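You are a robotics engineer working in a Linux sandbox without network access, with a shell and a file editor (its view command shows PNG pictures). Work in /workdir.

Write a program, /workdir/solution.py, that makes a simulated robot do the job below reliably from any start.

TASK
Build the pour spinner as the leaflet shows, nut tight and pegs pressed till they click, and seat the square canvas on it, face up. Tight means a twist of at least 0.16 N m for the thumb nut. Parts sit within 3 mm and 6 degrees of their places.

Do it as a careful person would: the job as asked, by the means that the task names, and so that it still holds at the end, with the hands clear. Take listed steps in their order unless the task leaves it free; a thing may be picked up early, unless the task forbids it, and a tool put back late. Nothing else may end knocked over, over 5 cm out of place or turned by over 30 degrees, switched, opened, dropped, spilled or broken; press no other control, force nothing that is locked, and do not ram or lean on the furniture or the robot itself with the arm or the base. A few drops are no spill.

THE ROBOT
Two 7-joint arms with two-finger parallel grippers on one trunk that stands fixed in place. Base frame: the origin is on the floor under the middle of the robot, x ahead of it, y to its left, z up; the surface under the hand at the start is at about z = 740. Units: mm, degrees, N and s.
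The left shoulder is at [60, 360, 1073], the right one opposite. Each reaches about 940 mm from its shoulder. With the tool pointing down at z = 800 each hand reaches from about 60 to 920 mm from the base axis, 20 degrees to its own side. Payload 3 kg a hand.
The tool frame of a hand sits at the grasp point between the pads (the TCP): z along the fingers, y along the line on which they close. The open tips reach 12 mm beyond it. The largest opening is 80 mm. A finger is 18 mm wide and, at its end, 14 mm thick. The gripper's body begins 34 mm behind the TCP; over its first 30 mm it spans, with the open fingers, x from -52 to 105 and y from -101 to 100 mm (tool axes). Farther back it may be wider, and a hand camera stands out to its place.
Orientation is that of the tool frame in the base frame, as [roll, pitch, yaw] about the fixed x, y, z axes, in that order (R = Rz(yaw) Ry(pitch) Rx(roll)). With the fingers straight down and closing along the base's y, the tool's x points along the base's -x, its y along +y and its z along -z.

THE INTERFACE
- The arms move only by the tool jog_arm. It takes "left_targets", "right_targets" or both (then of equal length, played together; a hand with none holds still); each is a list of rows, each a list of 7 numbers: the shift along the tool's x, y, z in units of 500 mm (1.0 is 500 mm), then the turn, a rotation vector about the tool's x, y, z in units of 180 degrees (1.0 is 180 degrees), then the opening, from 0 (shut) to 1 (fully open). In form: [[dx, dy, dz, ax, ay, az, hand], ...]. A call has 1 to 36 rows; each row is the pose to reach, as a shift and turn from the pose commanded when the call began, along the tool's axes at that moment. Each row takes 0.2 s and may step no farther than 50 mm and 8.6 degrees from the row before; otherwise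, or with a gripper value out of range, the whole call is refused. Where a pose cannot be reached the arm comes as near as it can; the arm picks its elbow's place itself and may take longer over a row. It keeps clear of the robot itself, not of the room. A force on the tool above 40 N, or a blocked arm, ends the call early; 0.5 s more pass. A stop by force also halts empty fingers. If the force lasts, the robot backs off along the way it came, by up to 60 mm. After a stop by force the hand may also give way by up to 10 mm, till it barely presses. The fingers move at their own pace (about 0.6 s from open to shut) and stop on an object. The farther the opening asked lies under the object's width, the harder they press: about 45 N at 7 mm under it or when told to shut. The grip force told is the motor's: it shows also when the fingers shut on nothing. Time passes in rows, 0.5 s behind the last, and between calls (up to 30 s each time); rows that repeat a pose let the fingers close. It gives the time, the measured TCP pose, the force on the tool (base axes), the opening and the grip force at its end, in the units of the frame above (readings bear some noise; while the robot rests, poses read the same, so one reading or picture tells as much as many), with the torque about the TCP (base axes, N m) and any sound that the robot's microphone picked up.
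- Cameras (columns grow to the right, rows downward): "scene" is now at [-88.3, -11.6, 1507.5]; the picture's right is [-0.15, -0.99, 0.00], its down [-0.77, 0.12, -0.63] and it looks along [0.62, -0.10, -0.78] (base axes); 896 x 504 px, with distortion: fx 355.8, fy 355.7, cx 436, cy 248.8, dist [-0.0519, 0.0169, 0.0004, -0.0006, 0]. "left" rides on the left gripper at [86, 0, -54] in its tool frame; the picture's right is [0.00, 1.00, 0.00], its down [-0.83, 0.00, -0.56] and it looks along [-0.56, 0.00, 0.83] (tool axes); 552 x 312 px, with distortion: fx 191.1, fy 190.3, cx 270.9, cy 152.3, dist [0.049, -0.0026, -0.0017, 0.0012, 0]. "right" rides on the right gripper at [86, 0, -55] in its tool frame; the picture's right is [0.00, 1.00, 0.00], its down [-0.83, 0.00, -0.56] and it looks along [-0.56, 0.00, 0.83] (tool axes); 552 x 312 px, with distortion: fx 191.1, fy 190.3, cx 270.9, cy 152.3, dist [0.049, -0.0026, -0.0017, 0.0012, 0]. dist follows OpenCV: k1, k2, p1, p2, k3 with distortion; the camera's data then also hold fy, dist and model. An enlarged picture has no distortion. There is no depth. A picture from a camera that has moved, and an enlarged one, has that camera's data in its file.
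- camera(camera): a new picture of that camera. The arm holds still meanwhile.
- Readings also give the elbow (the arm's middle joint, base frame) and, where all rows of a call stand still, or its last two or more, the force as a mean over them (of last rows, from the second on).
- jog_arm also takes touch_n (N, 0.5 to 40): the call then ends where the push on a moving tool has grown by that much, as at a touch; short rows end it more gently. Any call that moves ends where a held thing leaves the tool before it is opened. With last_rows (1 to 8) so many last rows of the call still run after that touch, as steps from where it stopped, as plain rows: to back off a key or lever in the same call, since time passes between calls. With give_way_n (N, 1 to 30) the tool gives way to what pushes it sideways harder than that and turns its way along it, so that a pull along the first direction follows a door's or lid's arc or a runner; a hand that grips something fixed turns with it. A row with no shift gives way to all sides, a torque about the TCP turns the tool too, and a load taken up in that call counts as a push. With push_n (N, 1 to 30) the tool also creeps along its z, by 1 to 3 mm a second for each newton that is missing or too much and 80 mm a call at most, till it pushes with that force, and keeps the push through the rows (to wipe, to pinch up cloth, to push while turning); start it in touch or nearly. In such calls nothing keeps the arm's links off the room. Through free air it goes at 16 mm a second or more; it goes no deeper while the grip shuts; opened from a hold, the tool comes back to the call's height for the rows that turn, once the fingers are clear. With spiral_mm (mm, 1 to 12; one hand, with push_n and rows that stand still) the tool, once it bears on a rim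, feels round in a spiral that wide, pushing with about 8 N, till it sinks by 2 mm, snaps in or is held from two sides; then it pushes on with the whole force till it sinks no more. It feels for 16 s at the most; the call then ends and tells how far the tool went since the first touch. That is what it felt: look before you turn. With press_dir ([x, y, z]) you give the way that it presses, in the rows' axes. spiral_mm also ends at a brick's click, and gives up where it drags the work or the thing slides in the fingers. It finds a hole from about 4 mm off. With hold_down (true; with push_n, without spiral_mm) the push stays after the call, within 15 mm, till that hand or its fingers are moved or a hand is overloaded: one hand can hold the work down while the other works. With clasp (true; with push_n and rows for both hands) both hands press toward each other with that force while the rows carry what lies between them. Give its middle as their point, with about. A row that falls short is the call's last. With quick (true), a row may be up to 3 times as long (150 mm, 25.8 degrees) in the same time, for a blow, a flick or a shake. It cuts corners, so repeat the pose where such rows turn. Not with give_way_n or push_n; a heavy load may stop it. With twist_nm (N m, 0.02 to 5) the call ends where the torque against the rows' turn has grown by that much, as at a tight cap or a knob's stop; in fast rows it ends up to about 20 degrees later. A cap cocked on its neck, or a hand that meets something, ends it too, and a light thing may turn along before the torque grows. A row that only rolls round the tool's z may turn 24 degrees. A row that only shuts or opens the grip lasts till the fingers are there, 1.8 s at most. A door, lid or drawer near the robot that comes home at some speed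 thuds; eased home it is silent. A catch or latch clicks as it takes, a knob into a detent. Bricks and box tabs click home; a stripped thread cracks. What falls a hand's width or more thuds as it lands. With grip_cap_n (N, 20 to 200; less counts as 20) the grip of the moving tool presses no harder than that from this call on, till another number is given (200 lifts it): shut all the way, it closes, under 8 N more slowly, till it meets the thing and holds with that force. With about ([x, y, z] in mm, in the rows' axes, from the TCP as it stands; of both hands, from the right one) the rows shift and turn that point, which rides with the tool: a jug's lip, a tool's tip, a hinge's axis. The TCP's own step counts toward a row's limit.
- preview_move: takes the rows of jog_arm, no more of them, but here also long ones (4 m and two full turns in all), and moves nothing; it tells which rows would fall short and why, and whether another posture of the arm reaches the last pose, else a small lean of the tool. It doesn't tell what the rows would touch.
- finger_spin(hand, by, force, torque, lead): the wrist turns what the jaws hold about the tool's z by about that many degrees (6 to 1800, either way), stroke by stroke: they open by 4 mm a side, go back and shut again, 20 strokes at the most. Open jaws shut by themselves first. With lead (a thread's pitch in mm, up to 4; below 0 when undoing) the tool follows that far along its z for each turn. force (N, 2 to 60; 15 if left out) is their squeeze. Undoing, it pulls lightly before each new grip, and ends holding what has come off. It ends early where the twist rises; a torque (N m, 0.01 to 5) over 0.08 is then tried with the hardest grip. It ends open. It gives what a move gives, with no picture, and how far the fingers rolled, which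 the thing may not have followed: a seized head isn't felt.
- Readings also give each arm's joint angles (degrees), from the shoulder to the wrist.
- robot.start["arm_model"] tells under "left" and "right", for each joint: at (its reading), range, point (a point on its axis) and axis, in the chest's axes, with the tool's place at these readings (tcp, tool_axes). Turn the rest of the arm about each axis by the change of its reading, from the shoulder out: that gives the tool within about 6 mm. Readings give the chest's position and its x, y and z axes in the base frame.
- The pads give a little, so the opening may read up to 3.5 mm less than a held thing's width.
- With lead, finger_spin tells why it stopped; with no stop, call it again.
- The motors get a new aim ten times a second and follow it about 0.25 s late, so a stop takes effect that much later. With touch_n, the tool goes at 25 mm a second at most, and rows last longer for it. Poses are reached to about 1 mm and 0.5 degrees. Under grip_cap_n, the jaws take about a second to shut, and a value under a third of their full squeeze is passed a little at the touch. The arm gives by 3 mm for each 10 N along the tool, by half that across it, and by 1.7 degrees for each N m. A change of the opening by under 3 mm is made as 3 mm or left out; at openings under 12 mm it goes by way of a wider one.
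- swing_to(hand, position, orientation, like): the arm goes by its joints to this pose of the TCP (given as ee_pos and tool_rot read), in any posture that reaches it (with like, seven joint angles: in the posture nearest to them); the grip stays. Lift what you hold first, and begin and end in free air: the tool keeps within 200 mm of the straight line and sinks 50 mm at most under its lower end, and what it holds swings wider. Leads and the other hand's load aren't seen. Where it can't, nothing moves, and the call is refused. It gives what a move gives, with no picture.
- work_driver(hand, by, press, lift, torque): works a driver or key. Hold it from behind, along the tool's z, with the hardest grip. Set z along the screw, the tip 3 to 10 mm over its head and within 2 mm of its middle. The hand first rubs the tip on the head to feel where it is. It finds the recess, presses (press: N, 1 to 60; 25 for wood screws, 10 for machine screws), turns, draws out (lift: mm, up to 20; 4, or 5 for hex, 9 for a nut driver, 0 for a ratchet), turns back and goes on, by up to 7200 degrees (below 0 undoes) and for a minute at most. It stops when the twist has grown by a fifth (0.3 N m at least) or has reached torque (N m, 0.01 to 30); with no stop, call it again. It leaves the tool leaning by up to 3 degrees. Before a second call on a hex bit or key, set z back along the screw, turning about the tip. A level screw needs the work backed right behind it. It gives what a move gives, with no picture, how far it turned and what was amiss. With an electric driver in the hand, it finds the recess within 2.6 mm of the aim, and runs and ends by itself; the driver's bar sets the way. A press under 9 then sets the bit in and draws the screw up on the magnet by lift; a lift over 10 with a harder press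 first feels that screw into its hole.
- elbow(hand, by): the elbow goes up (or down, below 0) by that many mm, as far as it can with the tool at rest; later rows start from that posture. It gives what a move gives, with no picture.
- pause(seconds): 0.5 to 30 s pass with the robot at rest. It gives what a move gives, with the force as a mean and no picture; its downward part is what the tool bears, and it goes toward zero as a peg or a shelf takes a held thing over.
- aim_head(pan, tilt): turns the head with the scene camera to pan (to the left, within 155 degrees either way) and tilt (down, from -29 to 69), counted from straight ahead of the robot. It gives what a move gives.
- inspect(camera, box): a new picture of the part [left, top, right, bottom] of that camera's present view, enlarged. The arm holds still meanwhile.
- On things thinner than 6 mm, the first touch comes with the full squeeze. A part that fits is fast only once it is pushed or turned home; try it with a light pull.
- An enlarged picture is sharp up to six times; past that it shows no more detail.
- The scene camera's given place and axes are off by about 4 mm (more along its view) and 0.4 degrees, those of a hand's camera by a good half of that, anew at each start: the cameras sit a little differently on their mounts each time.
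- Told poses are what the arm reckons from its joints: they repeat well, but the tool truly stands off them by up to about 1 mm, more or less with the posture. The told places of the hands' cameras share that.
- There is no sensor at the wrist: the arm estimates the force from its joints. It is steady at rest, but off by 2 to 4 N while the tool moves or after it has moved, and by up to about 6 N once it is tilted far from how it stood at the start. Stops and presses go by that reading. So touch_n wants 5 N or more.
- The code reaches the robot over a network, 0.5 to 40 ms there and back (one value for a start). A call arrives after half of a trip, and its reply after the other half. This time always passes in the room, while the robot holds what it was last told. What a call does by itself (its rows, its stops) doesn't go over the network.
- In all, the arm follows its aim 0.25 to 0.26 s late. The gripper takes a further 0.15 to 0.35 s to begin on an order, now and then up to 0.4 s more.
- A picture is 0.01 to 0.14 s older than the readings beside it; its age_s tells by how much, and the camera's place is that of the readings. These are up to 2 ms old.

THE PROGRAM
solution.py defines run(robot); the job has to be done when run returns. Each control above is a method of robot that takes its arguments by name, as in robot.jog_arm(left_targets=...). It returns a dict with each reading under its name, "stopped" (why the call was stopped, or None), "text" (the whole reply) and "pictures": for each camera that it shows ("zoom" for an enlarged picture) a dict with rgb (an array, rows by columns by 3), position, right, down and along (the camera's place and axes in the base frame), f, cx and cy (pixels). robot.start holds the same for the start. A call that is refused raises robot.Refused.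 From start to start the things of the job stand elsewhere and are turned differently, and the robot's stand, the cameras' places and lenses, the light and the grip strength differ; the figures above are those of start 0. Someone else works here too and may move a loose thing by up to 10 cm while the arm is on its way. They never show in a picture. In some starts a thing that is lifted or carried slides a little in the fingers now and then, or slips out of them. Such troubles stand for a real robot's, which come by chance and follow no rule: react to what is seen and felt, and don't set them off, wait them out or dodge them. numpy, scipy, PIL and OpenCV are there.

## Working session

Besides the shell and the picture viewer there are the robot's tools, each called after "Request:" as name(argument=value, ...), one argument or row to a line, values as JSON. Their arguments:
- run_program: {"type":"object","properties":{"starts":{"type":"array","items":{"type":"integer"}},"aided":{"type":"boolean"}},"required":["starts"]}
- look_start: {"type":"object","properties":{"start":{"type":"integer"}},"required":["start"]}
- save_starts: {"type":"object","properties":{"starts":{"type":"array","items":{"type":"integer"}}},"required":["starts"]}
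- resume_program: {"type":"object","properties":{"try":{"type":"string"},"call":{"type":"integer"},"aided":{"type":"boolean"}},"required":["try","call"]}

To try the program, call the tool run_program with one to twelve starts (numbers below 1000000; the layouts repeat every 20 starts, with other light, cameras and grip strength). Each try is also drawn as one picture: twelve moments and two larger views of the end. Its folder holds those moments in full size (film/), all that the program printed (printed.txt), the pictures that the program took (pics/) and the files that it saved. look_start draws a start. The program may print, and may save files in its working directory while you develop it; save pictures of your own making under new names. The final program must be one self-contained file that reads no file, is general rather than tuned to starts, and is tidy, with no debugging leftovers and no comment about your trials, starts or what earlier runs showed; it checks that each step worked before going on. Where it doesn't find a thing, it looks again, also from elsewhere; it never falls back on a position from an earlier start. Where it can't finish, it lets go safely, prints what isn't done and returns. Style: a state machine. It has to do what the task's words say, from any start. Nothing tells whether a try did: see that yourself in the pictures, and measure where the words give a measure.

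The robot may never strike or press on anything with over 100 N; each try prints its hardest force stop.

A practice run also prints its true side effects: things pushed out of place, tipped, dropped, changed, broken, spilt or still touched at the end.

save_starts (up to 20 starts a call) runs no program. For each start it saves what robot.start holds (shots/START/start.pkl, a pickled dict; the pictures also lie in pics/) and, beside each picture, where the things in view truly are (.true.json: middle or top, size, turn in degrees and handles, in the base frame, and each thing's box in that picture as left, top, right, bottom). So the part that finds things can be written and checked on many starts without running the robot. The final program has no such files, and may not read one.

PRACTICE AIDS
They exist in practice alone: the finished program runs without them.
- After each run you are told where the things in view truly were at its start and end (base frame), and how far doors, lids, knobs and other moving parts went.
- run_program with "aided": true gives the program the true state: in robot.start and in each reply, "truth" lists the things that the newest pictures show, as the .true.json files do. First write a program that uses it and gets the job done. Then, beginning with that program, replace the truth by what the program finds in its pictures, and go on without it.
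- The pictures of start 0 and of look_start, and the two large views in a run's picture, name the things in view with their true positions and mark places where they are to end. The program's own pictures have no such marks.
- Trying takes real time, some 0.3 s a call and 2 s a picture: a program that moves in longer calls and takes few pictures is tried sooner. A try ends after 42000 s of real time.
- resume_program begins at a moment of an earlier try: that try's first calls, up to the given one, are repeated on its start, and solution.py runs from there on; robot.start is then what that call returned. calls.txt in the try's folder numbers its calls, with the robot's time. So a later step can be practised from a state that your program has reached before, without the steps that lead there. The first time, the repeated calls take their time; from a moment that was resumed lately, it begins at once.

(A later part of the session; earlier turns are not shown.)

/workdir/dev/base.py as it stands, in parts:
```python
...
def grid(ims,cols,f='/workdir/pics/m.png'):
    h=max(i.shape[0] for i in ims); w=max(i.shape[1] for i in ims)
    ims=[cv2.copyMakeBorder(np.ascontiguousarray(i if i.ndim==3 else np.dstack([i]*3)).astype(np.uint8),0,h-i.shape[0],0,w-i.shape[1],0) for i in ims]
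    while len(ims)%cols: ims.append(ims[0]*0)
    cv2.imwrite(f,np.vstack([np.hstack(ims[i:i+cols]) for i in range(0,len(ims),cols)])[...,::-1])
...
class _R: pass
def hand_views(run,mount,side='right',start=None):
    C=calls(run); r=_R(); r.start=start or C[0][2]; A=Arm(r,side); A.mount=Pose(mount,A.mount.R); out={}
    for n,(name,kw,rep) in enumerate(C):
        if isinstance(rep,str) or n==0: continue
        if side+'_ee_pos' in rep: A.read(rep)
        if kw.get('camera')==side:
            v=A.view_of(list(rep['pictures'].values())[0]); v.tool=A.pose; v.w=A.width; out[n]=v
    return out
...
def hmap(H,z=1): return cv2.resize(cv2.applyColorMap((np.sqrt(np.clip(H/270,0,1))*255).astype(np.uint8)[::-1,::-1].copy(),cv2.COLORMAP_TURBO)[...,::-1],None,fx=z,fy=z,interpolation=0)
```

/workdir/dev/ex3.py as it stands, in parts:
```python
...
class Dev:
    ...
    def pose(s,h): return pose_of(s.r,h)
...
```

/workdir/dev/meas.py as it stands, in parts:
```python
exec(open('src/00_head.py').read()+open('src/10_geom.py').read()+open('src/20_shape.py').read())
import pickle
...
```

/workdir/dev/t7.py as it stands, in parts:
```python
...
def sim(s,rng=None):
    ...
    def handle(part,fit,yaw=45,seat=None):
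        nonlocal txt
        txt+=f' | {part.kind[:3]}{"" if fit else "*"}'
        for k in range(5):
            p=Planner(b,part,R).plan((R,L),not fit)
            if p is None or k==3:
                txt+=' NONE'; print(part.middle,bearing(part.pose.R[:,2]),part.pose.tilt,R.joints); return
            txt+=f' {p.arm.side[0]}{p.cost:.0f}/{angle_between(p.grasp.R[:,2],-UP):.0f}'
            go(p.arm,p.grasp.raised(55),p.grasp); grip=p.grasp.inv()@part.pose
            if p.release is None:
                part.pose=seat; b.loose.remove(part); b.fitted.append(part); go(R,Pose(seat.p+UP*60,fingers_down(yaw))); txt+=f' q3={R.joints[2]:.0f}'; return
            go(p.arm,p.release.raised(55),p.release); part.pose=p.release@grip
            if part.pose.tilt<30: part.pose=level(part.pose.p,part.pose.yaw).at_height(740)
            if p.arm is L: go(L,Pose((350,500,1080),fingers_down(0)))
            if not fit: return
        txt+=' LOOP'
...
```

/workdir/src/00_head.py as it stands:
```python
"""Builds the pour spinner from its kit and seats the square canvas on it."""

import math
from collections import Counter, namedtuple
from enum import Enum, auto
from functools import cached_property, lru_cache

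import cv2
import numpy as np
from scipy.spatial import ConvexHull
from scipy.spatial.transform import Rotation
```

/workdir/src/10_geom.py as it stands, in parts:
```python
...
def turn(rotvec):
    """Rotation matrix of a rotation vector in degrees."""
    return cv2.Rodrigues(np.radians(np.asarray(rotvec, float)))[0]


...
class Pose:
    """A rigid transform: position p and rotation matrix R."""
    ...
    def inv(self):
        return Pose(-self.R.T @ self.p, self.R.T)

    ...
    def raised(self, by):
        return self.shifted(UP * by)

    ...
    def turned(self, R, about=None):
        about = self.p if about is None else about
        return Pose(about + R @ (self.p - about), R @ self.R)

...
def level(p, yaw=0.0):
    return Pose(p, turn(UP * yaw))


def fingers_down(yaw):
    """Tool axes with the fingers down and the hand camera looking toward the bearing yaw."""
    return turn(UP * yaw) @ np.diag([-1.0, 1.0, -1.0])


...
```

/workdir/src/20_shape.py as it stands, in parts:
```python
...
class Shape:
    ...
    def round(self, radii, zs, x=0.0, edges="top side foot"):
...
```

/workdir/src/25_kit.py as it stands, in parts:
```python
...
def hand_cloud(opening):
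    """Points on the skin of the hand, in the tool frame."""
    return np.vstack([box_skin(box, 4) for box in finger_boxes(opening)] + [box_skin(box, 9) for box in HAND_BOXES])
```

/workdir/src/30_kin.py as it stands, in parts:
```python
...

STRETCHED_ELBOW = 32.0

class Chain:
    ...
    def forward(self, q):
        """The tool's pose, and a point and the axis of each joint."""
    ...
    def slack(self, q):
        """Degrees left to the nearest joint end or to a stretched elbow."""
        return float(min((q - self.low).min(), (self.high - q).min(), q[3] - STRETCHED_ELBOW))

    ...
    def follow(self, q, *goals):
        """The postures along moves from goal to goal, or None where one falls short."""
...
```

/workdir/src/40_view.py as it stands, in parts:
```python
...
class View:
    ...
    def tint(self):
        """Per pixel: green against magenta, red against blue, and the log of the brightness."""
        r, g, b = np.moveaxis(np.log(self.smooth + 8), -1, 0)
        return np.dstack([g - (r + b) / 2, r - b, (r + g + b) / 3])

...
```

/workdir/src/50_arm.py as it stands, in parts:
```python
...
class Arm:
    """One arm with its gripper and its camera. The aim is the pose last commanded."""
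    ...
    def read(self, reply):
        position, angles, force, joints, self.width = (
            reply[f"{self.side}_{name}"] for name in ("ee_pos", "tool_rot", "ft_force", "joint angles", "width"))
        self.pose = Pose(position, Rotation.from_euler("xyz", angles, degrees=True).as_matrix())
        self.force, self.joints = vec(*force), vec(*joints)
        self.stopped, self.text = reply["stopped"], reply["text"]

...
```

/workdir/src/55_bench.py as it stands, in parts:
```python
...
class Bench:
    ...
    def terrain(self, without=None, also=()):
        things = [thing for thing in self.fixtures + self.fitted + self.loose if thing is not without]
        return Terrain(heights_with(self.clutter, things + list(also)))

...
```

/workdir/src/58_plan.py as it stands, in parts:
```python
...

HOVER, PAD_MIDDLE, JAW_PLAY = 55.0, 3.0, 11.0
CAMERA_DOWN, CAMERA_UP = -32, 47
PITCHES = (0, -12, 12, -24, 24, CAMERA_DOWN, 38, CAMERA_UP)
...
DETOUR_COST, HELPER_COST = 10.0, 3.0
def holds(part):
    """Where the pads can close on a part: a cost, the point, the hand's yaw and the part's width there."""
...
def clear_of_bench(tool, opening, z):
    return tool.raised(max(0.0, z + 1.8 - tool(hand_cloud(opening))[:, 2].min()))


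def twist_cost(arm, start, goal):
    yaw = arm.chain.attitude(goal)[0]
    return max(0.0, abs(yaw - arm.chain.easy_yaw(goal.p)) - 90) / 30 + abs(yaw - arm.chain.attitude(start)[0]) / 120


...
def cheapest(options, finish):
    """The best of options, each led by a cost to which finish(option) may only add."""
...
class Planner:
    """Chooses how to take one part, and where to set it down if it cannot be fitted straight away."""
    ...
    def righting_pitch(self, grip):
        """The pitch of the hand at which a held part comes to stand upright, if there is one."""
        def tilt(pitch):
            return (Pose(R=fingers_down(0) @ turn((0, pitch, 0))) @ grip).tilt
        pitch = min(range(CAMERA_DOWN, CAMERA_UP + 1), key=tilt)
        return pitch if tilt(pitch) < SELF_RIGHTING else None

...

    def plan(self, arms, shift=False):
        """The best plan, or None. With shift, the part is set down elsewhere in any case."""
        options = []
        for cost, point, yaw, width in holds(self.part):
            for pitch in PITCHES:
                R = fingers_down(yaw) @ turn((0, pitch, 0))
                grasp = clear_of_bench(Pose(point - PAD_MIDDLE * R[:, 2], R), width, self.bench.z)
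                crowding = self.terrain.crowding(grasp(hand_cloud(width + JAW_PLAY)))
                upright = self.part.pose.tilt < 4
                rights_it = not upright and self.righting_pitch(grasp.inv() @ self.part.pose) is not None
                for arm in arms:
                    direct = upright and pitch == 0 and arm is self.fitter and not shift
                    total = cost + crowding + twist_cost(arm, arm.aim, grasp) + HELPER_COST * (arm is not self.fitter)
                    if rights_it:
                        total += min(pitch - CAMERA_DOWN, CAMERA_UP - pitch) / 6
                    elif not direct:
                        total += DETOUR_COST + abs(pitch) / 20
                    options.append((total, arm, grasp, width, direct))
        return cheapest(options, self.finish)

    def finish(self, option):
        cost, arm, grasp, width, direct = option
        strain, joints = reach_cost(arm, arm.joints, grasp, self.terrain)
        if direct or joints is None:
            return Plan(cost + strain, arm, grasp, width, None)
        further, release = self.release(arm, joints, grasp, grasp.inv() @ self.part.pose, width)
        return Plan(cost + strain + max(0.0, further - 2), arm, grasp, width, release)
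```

```bash
cd /workdir && python3 - <<'EOF'
p='src/30_kin.py'; s=open(p).read()
s=s.replace('''"""Degrees left to the nearest joint end or to a stretched elbow."""
        return float(min((q - self.low).min(), (self.high - q).min(), q[3] - STRETCHED_ELBOW))''','''"""Degrees left to the nearest joint end, to a stretched elbow or to a straight wrist."""
        return float(min((q - self.low).min(), (self.high - q).min(), q[3] - STRETCHED_ELBOW, q[5]))''')
open(p,'w').write(s)
p='src/58_plan.py'; s=open(p).read()
old=s[s.index('    def plan(self, arms'):s.index('    def finish(')]
new='''    def grasps(self):
        """The poses in which the hand has room to take the part: a cost, the pose, its pitch and the width."""
        for (cost, point, yaw, width), pitch in product(holds(self.part), PITCHES):
            R = fingers_down(yaw) @ turn((0, pitch, 0))
            deep = clear_of_bench(Pose(point - PAD_MIDDLE * R[:, 2], R), width, self.bench.z)
            crowding, rise = min((self.terrain.crowding(deep.raised(rise)(hand_cloud(width + JAW_PLAY))) + rise, rise)
                                 for rise in (0, SHALLOW_GRASP))
            if crowding < math.inf:
                yield cost + crowding, deep.raised(rise), pitch, width

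    def plan(self, arms, shift=False):
        """The best plan, or None. With shift, the part is set down elsewhere in any case."""
        options, upright = [], self.part.pose.tilt < 4
        for (cost, grasp, pitch, width), arm in product(self.grasps(), arms):
            cost += twist_cost(arm, arm.aim, grasp) + HELPER_COST * (arm is not self.fitter)
            direct = upright and pitch == 0 and arm is self.fitter and not shift
            if not upright and self.righting_pitch(grasp.inv() @ self.part.pose) is not None:
                cost += min(pitch - CAMERA_DOWN, CAMERA_UP - pitch) / 6
            elif not direct:
                cost += DETOUR_COST + abs(pitch) / 20
            options.append((cost, arm, grasp, width, direct))
        return cheapest(options, self.finish)

'''
s=s.replace(old,new).replace('HOVER, PAD_MIDDLE, JAW_PLAY = 55.0, 3.0, 11.0','HOVER, PAD_MIDDLE, JAW_PLAY, SHALLOW_GRASP = 55.0, 3.0, 11.0, 5.5')
open(p,'w').write(s)
p='src/00_head.py'; s=open(p).read()
s=s.replace('lru_cache\n','lru_cache\nfrom itertools import product\n'); open(p,'w').write(s)
EOF
for k in 100 200 300 400; do python3 dev/t7.py $k | grep -E "NONE|^\[" | cut -c1-330; done; python3 dev/t7.py | grep -E "NONE|^\[" | cut -c1-330
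cat > dev/t8.py <<'EOF'
exec(open('dev/base.py').read())
st=pickle.load(open('shots/0/start.pkl','rb')); r=_R(); r.start=st; A=Arm(r,'right')
for B,C,yaw in (((610,-90),(630,-332),87),((610,-140),(606,-396),111),((610,-40),(592,-260),93),((710,-140),(712,-378),60),((610,-40),(602,-269),68),((710,-40),(745,-312),120),((710,-140),(745,-412),120)):
  for s in (1,-1):
    G=Pose((-80,0,8),np.column_stack([(0,s,0),(0,0,s),(1,0,0)]))
    def P(c,z,y,a): c=level((*c,z),y); return (c@G).turned(turn(c.R[:,1]*a))
    q=A.chain.follow(A.joints,Pose((*C,930),fingers_down(0)))[-1]; txt=''
    for T in (P(C,790,yaw,36),P(C,816,yaw,20),P(B,880,90,8),P(B,850,90,8)):
        f=A.chain.follow(q,T)
        if f is None: txt+=' FAIL'; break
        q=f[-1]; txt+=f' {q.round().astype(int)} s{min(map(A.chain.slack,f)):.0f} w{A.chain.forward(q)[1][5][2]:.0f}'
    print(C,yaw,s,' '.join(txt.split()))
V=hand_views('011',[87.07,-.42,-58.43])
for k,v in V.items():
    t=v.tint.reshape(-1,3); m=(t[:,0]>0.1)&(abs(t[:,1]+.08)<.15)
    if m.sum()>3000 and k%2==0: print(k,np.median(t[m],0).round(3).tolist(),end=';')
EOF
python3 dev/t8.py
```

```text
[422.   -2.  752.3] -154.48441776176287 90.0 [ 74.64  34.46 -25.13 129.95  38.4   22.76  -8.2 ]
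0 4s  | rin r0/0 q3=12 | hub r5/0 q3=11 | peg* r19/24 | blu r5/0 q3=-7 | ora r5/0 q3=12 | nut r5/0 q3=34 | peg l16/38 r0/47 r0/0 q3=8 | peg r1/47 r1/0 q3=-4 | peg r3/32 r1/0 q3=-12 | peg r15/0 r10/0 r10/0 NONE
[456.  -38.  752.3] -171.20802183834311 90.0 [ 37.79  30.45   0.93 132.06  -1.55  17.5   31.26]
[456.  -38.  752.3] -171.20802183834311 90.0 [ 37.29  30.45   1.32 132.06  -2.22  17.51  31.74]
[456.  -38.  752.3] -171.20802183834311 90.0 [ 36.59  30.46   1.89 132.05  -3.17  17.53  32.43]
4 6s  | rin r0/0 q3=11 | hub r6/0 q3=9 | peg* r16/0 | peg* r1/32 | blu r1/0 q3=-9 | ora r2/0 q3=10 | nut r11/24 r0/0 q3=28 | peg r0/47 r0/0 q3=6 | peg r11/12 r11/0 r11/0 NONE | peg r11/0 r11/0 r11/0 NONE | peg r11/0 r11/0 r11/0 NONE
[438.  -18.  752.3] -84.47780126722158 90.0 [ 16.22  33.36  21.73 130.55 -33.92  21.39 -28.84]
[438.  -18.  752.3] -84.47780126722158 90.0 [ 12.73  34.3   24.83 130.11 -38.04  22.57 -26.04]
7 5s  | rin r3/0 q3=13 | hub r1/0 q3=17 | nut* r11/12 | blu r1/0 q3=-0 | ora r13/12 r1/0 q3=20 | nut r1/0 q3=43 | peg r11/12 r0/47 r0/0 q3=20 | peg r0/47 r0/0 q3=18 | peg r31/0 r10/0 r10/0 NONE | peg r10/0 r10/0 r10/0 NONE
[332.   72.  752.3] -143.77223297634896 90.0 [ 47.99  30.87   7.82 131.72 -12.99  18.08  30.84]
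[332.   72.  752.3] -143.77223297634896 90.0 [ 44.49  31.22  10.69 131.49 -17.58  18.55  34.14]
8 5s  | rin r0/0 q3=12 | hub r2/0 q3=10 | peg* r17/12 | peg* r12/12 | blu r3/0 q3=-5 | ora r1/0 q3=13 | nut r12/24 r0/0 q3=34 | peg r11/0 r1/32 r0/0 q3=6 | peg r3/24 r0/0 q3=4 | peg r11/0 r11/0 r10/0 NONE | peg r10/0 r10/0 r10/0 NONE
[364.   50.  752.3] -119.97261276800265 90.0 [ 39.67  31.3   11.23 131.41 -18.41  18.67   6.76]
[364.   50.  752.3] -119.97261276800265 90.0 [ 35.44  31.9   14.76 131.05 -23.82  19.46  10.61]
[364.   50.  752.3] -119.97261276800265 90.0 [ 31.04  32.7   18.52 130.59 -29.29  20.52  14.46]
9 6s  | rin r2/0 q3=5 | hub r1/0 q3=7 | peg* r16/0 | peg* r12/0 | blu r1/0 q3=-8 | ora r5/0 q3=11 | nut r0/0 q3=31 | peg r1/47 r0/0 q3=6 | peg r10/0 r10/0 r10/0 NONE | peg r10/0 r10/0 r10/0 NONE | peg r10/0 r10/0 r10/0 NONE
[474.   72.  752.3] -108.98881030341137 90.0 [ 30.12  40.82  15.37 112.72 -20.85  29.12 -10.75]
[474.   72.  752.3] -108.98881030341137 90.0 [ 28.84  41.08  16.62 112.61 -22.48  29.42  -9.69]
[474.   72.  752.3] -108.98881030341137 90.0 [ 27.54  41.37  17.87 112.49 -24.12  29.75  -8.63]
[474.   72.  752.3] -108.98881030341136 90.0 [ 26.26  41.68  19.13 112.37 -25.75  30.1   -7.58]
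0 6s  | rin r0/0 q3=12 | hub r6/0 q3=10 | peg* r21/12 | blu r4/0 q3=-4 | ora r5/0 q3=15 | nut r5/0 q3=31 | peg r16/24 r11/0 r10/0 NONE | peg r10/0 r10/0 r10/0 NONE | peg r10/0 r10/0 r10/0 NONE | peg r10/0 r10/0 r10/0 NONE
[ 555. -220.  752.] -27.11248891209212 90.0 [ 41.71  23.37 -20.55 121.56  13.33  37.16 -32.98]
[ 555. -220.  752.] -27.11248891209212 90.0 [ 41.71  23.37 -20.55 121.56  13.33  37.16 -32.98]
4 3s  | rin r0/0 q3=11 | hub r5/0 q3=9 | peg* r12/0 | peg* r1/47 | blu r0/0 q3=-31 | ora r2/0 q3=-14 | nut r11/24 r0/0 q3=3 | peg r1/47 r0/0 q3=-12 | peg r1/32 r1/0 q3=-21 | peg NONE | peg NONE
[366.   48.  752.3] -142.84610299879967 90.0 [ 68.03  31.4  -12.16 131.42  19.91  18.81   1.51]
[366.   48.  752.3] -142.84610299879967 90.0 [ 72.39  32.06 -15.82 131.02  25.45  19.69  -2.42]
[366.   48.  752.3] -142.84610299879967 90.0 [ 76.77  32.92 -19.57 130.55  30.85  20.81  -6.19]
9 6s  | rin r2/0 q3=5 | hub r1/0 q3=7 | peg* l9/24 | peg* r2/38 | blu r0/0 q3=-27 | ora r5/0 q3=-8 | nut r0/0 q3=12 | peg r0/32 r1/0 q3=-14 | peg r10/0 r10/0 r10/0 NONE | peg r10/0 r10/0 r10/0 NONE | peg r10/0 r10/0 r10/0 NONE
[438.  -18.  752.3] -168.62123683765626 90.0 [ 71.35  34.3  -24.54 129.97  37.61  22.56   3.85]
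1 4s  | rin r3/0 q3=11 | hub r3/0 q3=10 | peg* r20/24 | blu r1/0 q3=-6 | ora r8/0 q3=11 | nut r8/0 q3=25 | peg r2/24 r0/0 q3=7 | peg r0/47 r0/0 q3=-4 | peg r1/32 r0/0 q3=-17 | peg r15/24 r10/0 r10/0 NONE
[438.  -18.  752.3] -83.53494019028832 90.0 [ 13.91  33.96  23.78 130.27 -36.67  22.15 -27.91]
[438.  -18.  752.3] -83.53494019028832 90.0 [ 10.93  34.84  26.45 129.89 -40.12  23.24 -25.59]
[438.  -18.  752.3] -83.53494019028832 90.0 [  8.72  35.57  28.45 129.6  -42.65  24.14 -23.92]
7 5s  | rin r3/0 q3=13 | hub r1/0 q3=16 | nut* r11/12 | blu r1/0 q3=-0 | ora r13/12 r1/0 q3=20 | nut r1/0 q3=42 | peg r7/24 r0/0 q3=14 | peg r11/0 r10/0 r10/0 NONE | peg r10/0 r10/0 r10/0 NONE | peg r10/0 r10/0 r10/0 NONE
[438.  -18.  752.3] -91.00000000000001 90.0 [ 37.27  32.13   5.81 125.54 -22.13  32.79 -26.87]
[438.  -18.  752.3] -71.00000000000001 90.0 [ 23.89  31.73  15.16 131.53 -24.6   19.28 -48.77]
1 6s  | rin r3/0 q3=11 | hub r10/0 q3=8 | peg* r15/12 | blu r1/0 q3=-10 | ora r8/0 q3=7 | nut r11/24 r0/0 q3=33 | peg r3/24 r1/0 q3=0 | peg r11/12 r11/12 r11/12 NONE | peg r11/12 r11/12 r11/0 NONE | peg r4/32 r1/0 q3=18
[ 560.  -290.   752.3] 175.0 90.0 [ 14.49  30.16  -5.24 132.94   8.94  17.2    6.39]
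[ 560.  -290.   752.3] 175.0 90.0 [ 17.33  30.35  -7.52 132.8   12.75  17.46   3.64]
5 5s  | rin r0/0 q3=9 | hub r4/0 q3=11 | blu r1/0 q3=-7 | ora r7/0 q3=12 | nut r0/0 q3=31 | peg l6/47 r0/0 q3=12 | peg r4/47 r1/0 q3=2 | peg r10/0 r11/0 r11/0 NONE | peg r11/0 r11/0 r11/0 NONE
[ 530. -288.  752.] -29.00000000000001 90.0 [ -1.14  14.41  18.35 135.06  -8.63  31.52 -20.97]
[ 530. -288.  752.] -29.00000000000001 90.0 [ -1.14  14.41  18.35 135.06  -8.63  31.52 -20.97]
7 3s  | rin r3/0 q3=13 | hub r0/0 q3=15 | nut* r11/12 | blu r1/0 q3=-2 | ora r13/12 r1/0 q3=19 | nut r1/0 q3=42 | peg l10/38 r0/0 q3=22 | peg r10/0 r5/24 r0/0 q3=18 | peg NONE | peg NONE
(630, -332) 87 1 [-29 41 12 109 51 63 -53] s41 w977 [-36 45 15 104 55 77 -56] s54 w963 [-27 39 30 117 74 69 -58] s57 w991 [-26 43 28 115 73 68 -60] s56 w963
(630, -332) 87 -1 FAIL
(606, -396) 111 1 [-27 52 5 84 32 86 -58] s47 w980 [-31 60 8 72 36 104 -55] s39 w963 [-27 37 22 116 72 76 -58] s48 w991 [-26 41 22 114 71 75 -60] s58 w963
(606, -396) 111 -1 FAIL
(592, -260) 93 1 [-24 37 13 116 53 60 -56] s38 w979 [-30 41 15 112 56 75 -59] s58 w966 [-22 39 30 116 79 66 -59] s57 w992 [-21 43 29 114 78 65 -61] s56 w963
(592, -260) 93 -1 FAIL
(712, -378) 60 1 [-40 42 24 111 65 42 -48] s33 w973 [-49 45 29 110 71 54 -55] s54 w963 [-33 54 36 95 58 69 -45] s45 w978 [-32 58 35 93 57 69 -46] s41 w950
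(712, -378) 60 -1 [ -71 62 56 116 17 23 -201] s8 w945 [ -80 73 63 115 20 30 -208] s1 w934 [ -56 80 67 98 16 51 -204] s3 w952 [ -55 82 65 96 15 52 -206] s3 w925
(602, -269) 68 1 [-29 30 18 131 80 45 -63] s27 w983 [-36 32 20 130 82 61 -68] s44 w972 [-23 39 31 116 78 66 -59] s46 w992 [-22 43 30 114 78 65 -61] s56 w963
(602, -269) 68 -1 FAIL
(745, -312) 120 1 FAIL
(745, -312) 120 -1 FAIL
(745, -412) 120 1 FAIL
(745, -412) 120 -1 FAIL
4 [0.12300000339746475, -0.10700000077486038, 4.801000118255615];8 [0.1120000034570694, -0.0949999988079071, 5.0269999504089355];12 [0.10499999672174454, -0.10499999672174454, 5.190999984741211];22 [0.10899999737739563, -0.09799999743700027, 5.1539998054504395];30 [0.11100000143051147, -0.10999999940395355, 5.006999969482422];40 [0.11500000208616257, -0.10999999940395355, 5.0370001792907715];48 [0.1120000034570694, -0.11500000208616257, 5.0279998779296875];58 [0.11299999803304672, -0.10899999737739563, 5.205999851226807];66 [0.1120000034570694, -0.11599999666213989, 5.073999881744385];76 [0.10700000077486038, -0.10400000214576721, 5.11299991607666];84 [0.10700000077486038, -0.10100000351667404, 5.026000022888184];94 [0.10899999737739563, -0.0989999994635582, 5.179999828338623];100 [0.11500000208616257, -0.12300000339746475, 4.939000129699707];102 [0.11500000208616257, -0.12200000137090683, 4.98199987411499];104 [0.10899999737739563, -0.0989999994635582, 5.247000217437744];108 [0.1120000034570694, -0.10599999874830246, 4.968999862670898];
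```

```bash
cd /workdir && python3 - <<'EOF'
p='src/30_kin.py'; s=open(p).read()
s=s.replace('to a straight wrist','to a wrist that turns over').replace('STRETCHED_ELBOW, q[5]))','STRETCHED_ELBOW, TURNED_WRIST - abs(q[4])))').replace('STRETCHED_ELBOW = 32.0','STRETCHED_ELBOW, TURNED_WRIST = 32.0, 115.0')
open(p,'w').write(s)
p='dev/t7.py'; s=open(p).read()
s=s.replace("part.pose.tilt,R.joints); return","part.pose.tilt,R.joints,len(list(Planner(b,part,R).grasps()))); grid([hmap(b.terrain().widened[0]-740,2)],1); b.loose.remove(part); return")
open(p,'w').write(s)
EOF
for k in 100 200 300 400; do python3 dev/t7.py $k | grep -E "NONE|^\[" | cut -c1-330; done; python3 dev/t7.py | grep -E "NONE|^\[" | cut -c1-330
```

```text
[438.  -18.  752.3] -84.47780126722158 90.0 [  7.92  35.86  29.19 129.48 -43.55  24.49 -22.39] 28
7 4s  | rin r0/0 q3=13 | hub r0/0 q3=17 | nut* r11/12 | blu r1/0 q3=-0 | ora r13/12 r0/0 q3=31 | nut r0/0 q3=51 | peg r11/0 r1/47 r0/0 q3=28 | peg r0/47 r0/0 q3=31 | peg r30/0 r10/0 r10/0 NONE | peg l8/32 r0/0 q3=44
[ 530. -288.  752.] 149.37935135112832 90.0 [  2.77  14.12  14.59 135.1   -6.78  31.4  -22.28] 0
7 3s  | rin r0/0 q3=13 | hub r0/0 q3=16 | nut* r11/12 | blu r1/0 q3=-0 | ora r13/12 r0/0 q3=31 | nut r0/0 q3=51 | peg r7/24 r0/0 q3=25 | peg r4/24 r0/0 q3=15 | peg NONE | peg r2/38 r0/0 q3=9
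[ 530. -288.  752.] -29.00000000000001 90.0 [ 48.46  15.8  -29.38 134.83  14.55  32.16 -37.4 ] 0
7 3s  | rin r0/0 q3=13 | hub r0/0 q3=15 | nut* r11/12 | blu r1/0 q3=-2 | ora r13/12 r0/0 q3=29 | nut r0/0 q3=50 | peg r6/24 r0/0 q3=-23 | peg l8/47 r0/0 q3=-29 | peg NONE | peg r2/38 r0/0 q3=9
```

```bash
cd /workdir && ls src dev && cat src/58_plan.py | sed -n 1,30p
```

```text
dev:
H0.pkl
base.py
e1.py
ex3.py
exp.sh
hooks.py
lib0.py
m1.py
m2.py
m3.py
meas.py
mont.py
t1.py
t2.py
t3.py
t4.py
t5.py
t6.py
t7.py
t8.py

src:
00_head.py
10_geom.py
20_shape.py
25_kit.py
30_kin.py
40_view.py
45_fit.py
50_arm.py
55_bench.py
58_plan.py

# ------------------------------------------------------------------ choosing grasps

# A way to take a part. Release is where to set it down again, or None if it can be fitted as it is held.
Plan = namedtuple("Plan", "cost arm grasp width release")

HOVER, PAD_MIDDLE, JAW_PLAY, SHALLOW_GRASP = 55.0, 3.0, 11.0, 5.5
CAMERA_DOWN, CAMERA_UP = -32, 47
PITCHES = (0, -12, 12, -24, 24, CAMERA_DOWN, 38, CAMERA_UP)
GRIP_HEIGHTS = {"ring": 6.0, "nut": 7.0, "hub": 12.0, "peg": 11.0, "blue arm": 8.0, "orange arm": 8.0}
SELF_RIGHTING = 21.0
DETOUR_COST, HELPER_COST = 10.0, 3.0


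def holds(part):
    """Where the pads can close on a part: a cost, the point, the hand's yaw and the part's width there."""
    pose, width, point = part.pose, WIDTHS[part.kind], part.pose(UP * GRIP_HEIGHTS[part.kind])
    if part.kind.endswith("arm"):
        return [(cost, point + side * offset * pose.R[:, 0], bearing(side * pose.R[:, 0]), width)
                for side in (1, -1) for offset, cost in ((40, 0), (52, 1), (66, 3), (-40, 3), (-60, 5))]
    if pose.tilt > 45 and pose.tilt < 160:
        axis, length = bearing(pose.R[:, 2]), float(np.ptp(part.shape.corners[:, 2]))
        return ([(0, point, axis + spin, width) for spin in (0, 180)]
                + [(4, part.middle, axis + spin, length) for spin in (90, 270)])
    return [(0, point, pose.yaw + spin, width) for spin in range(0, 360, 90 if part.kind == "hub" else 15)]


def clear_of_bench(tool, opening, z):
    return tool.raised(max(0.0, z + 1.8 - tool(hand_cloud(opening))[:, 2].min()))
```

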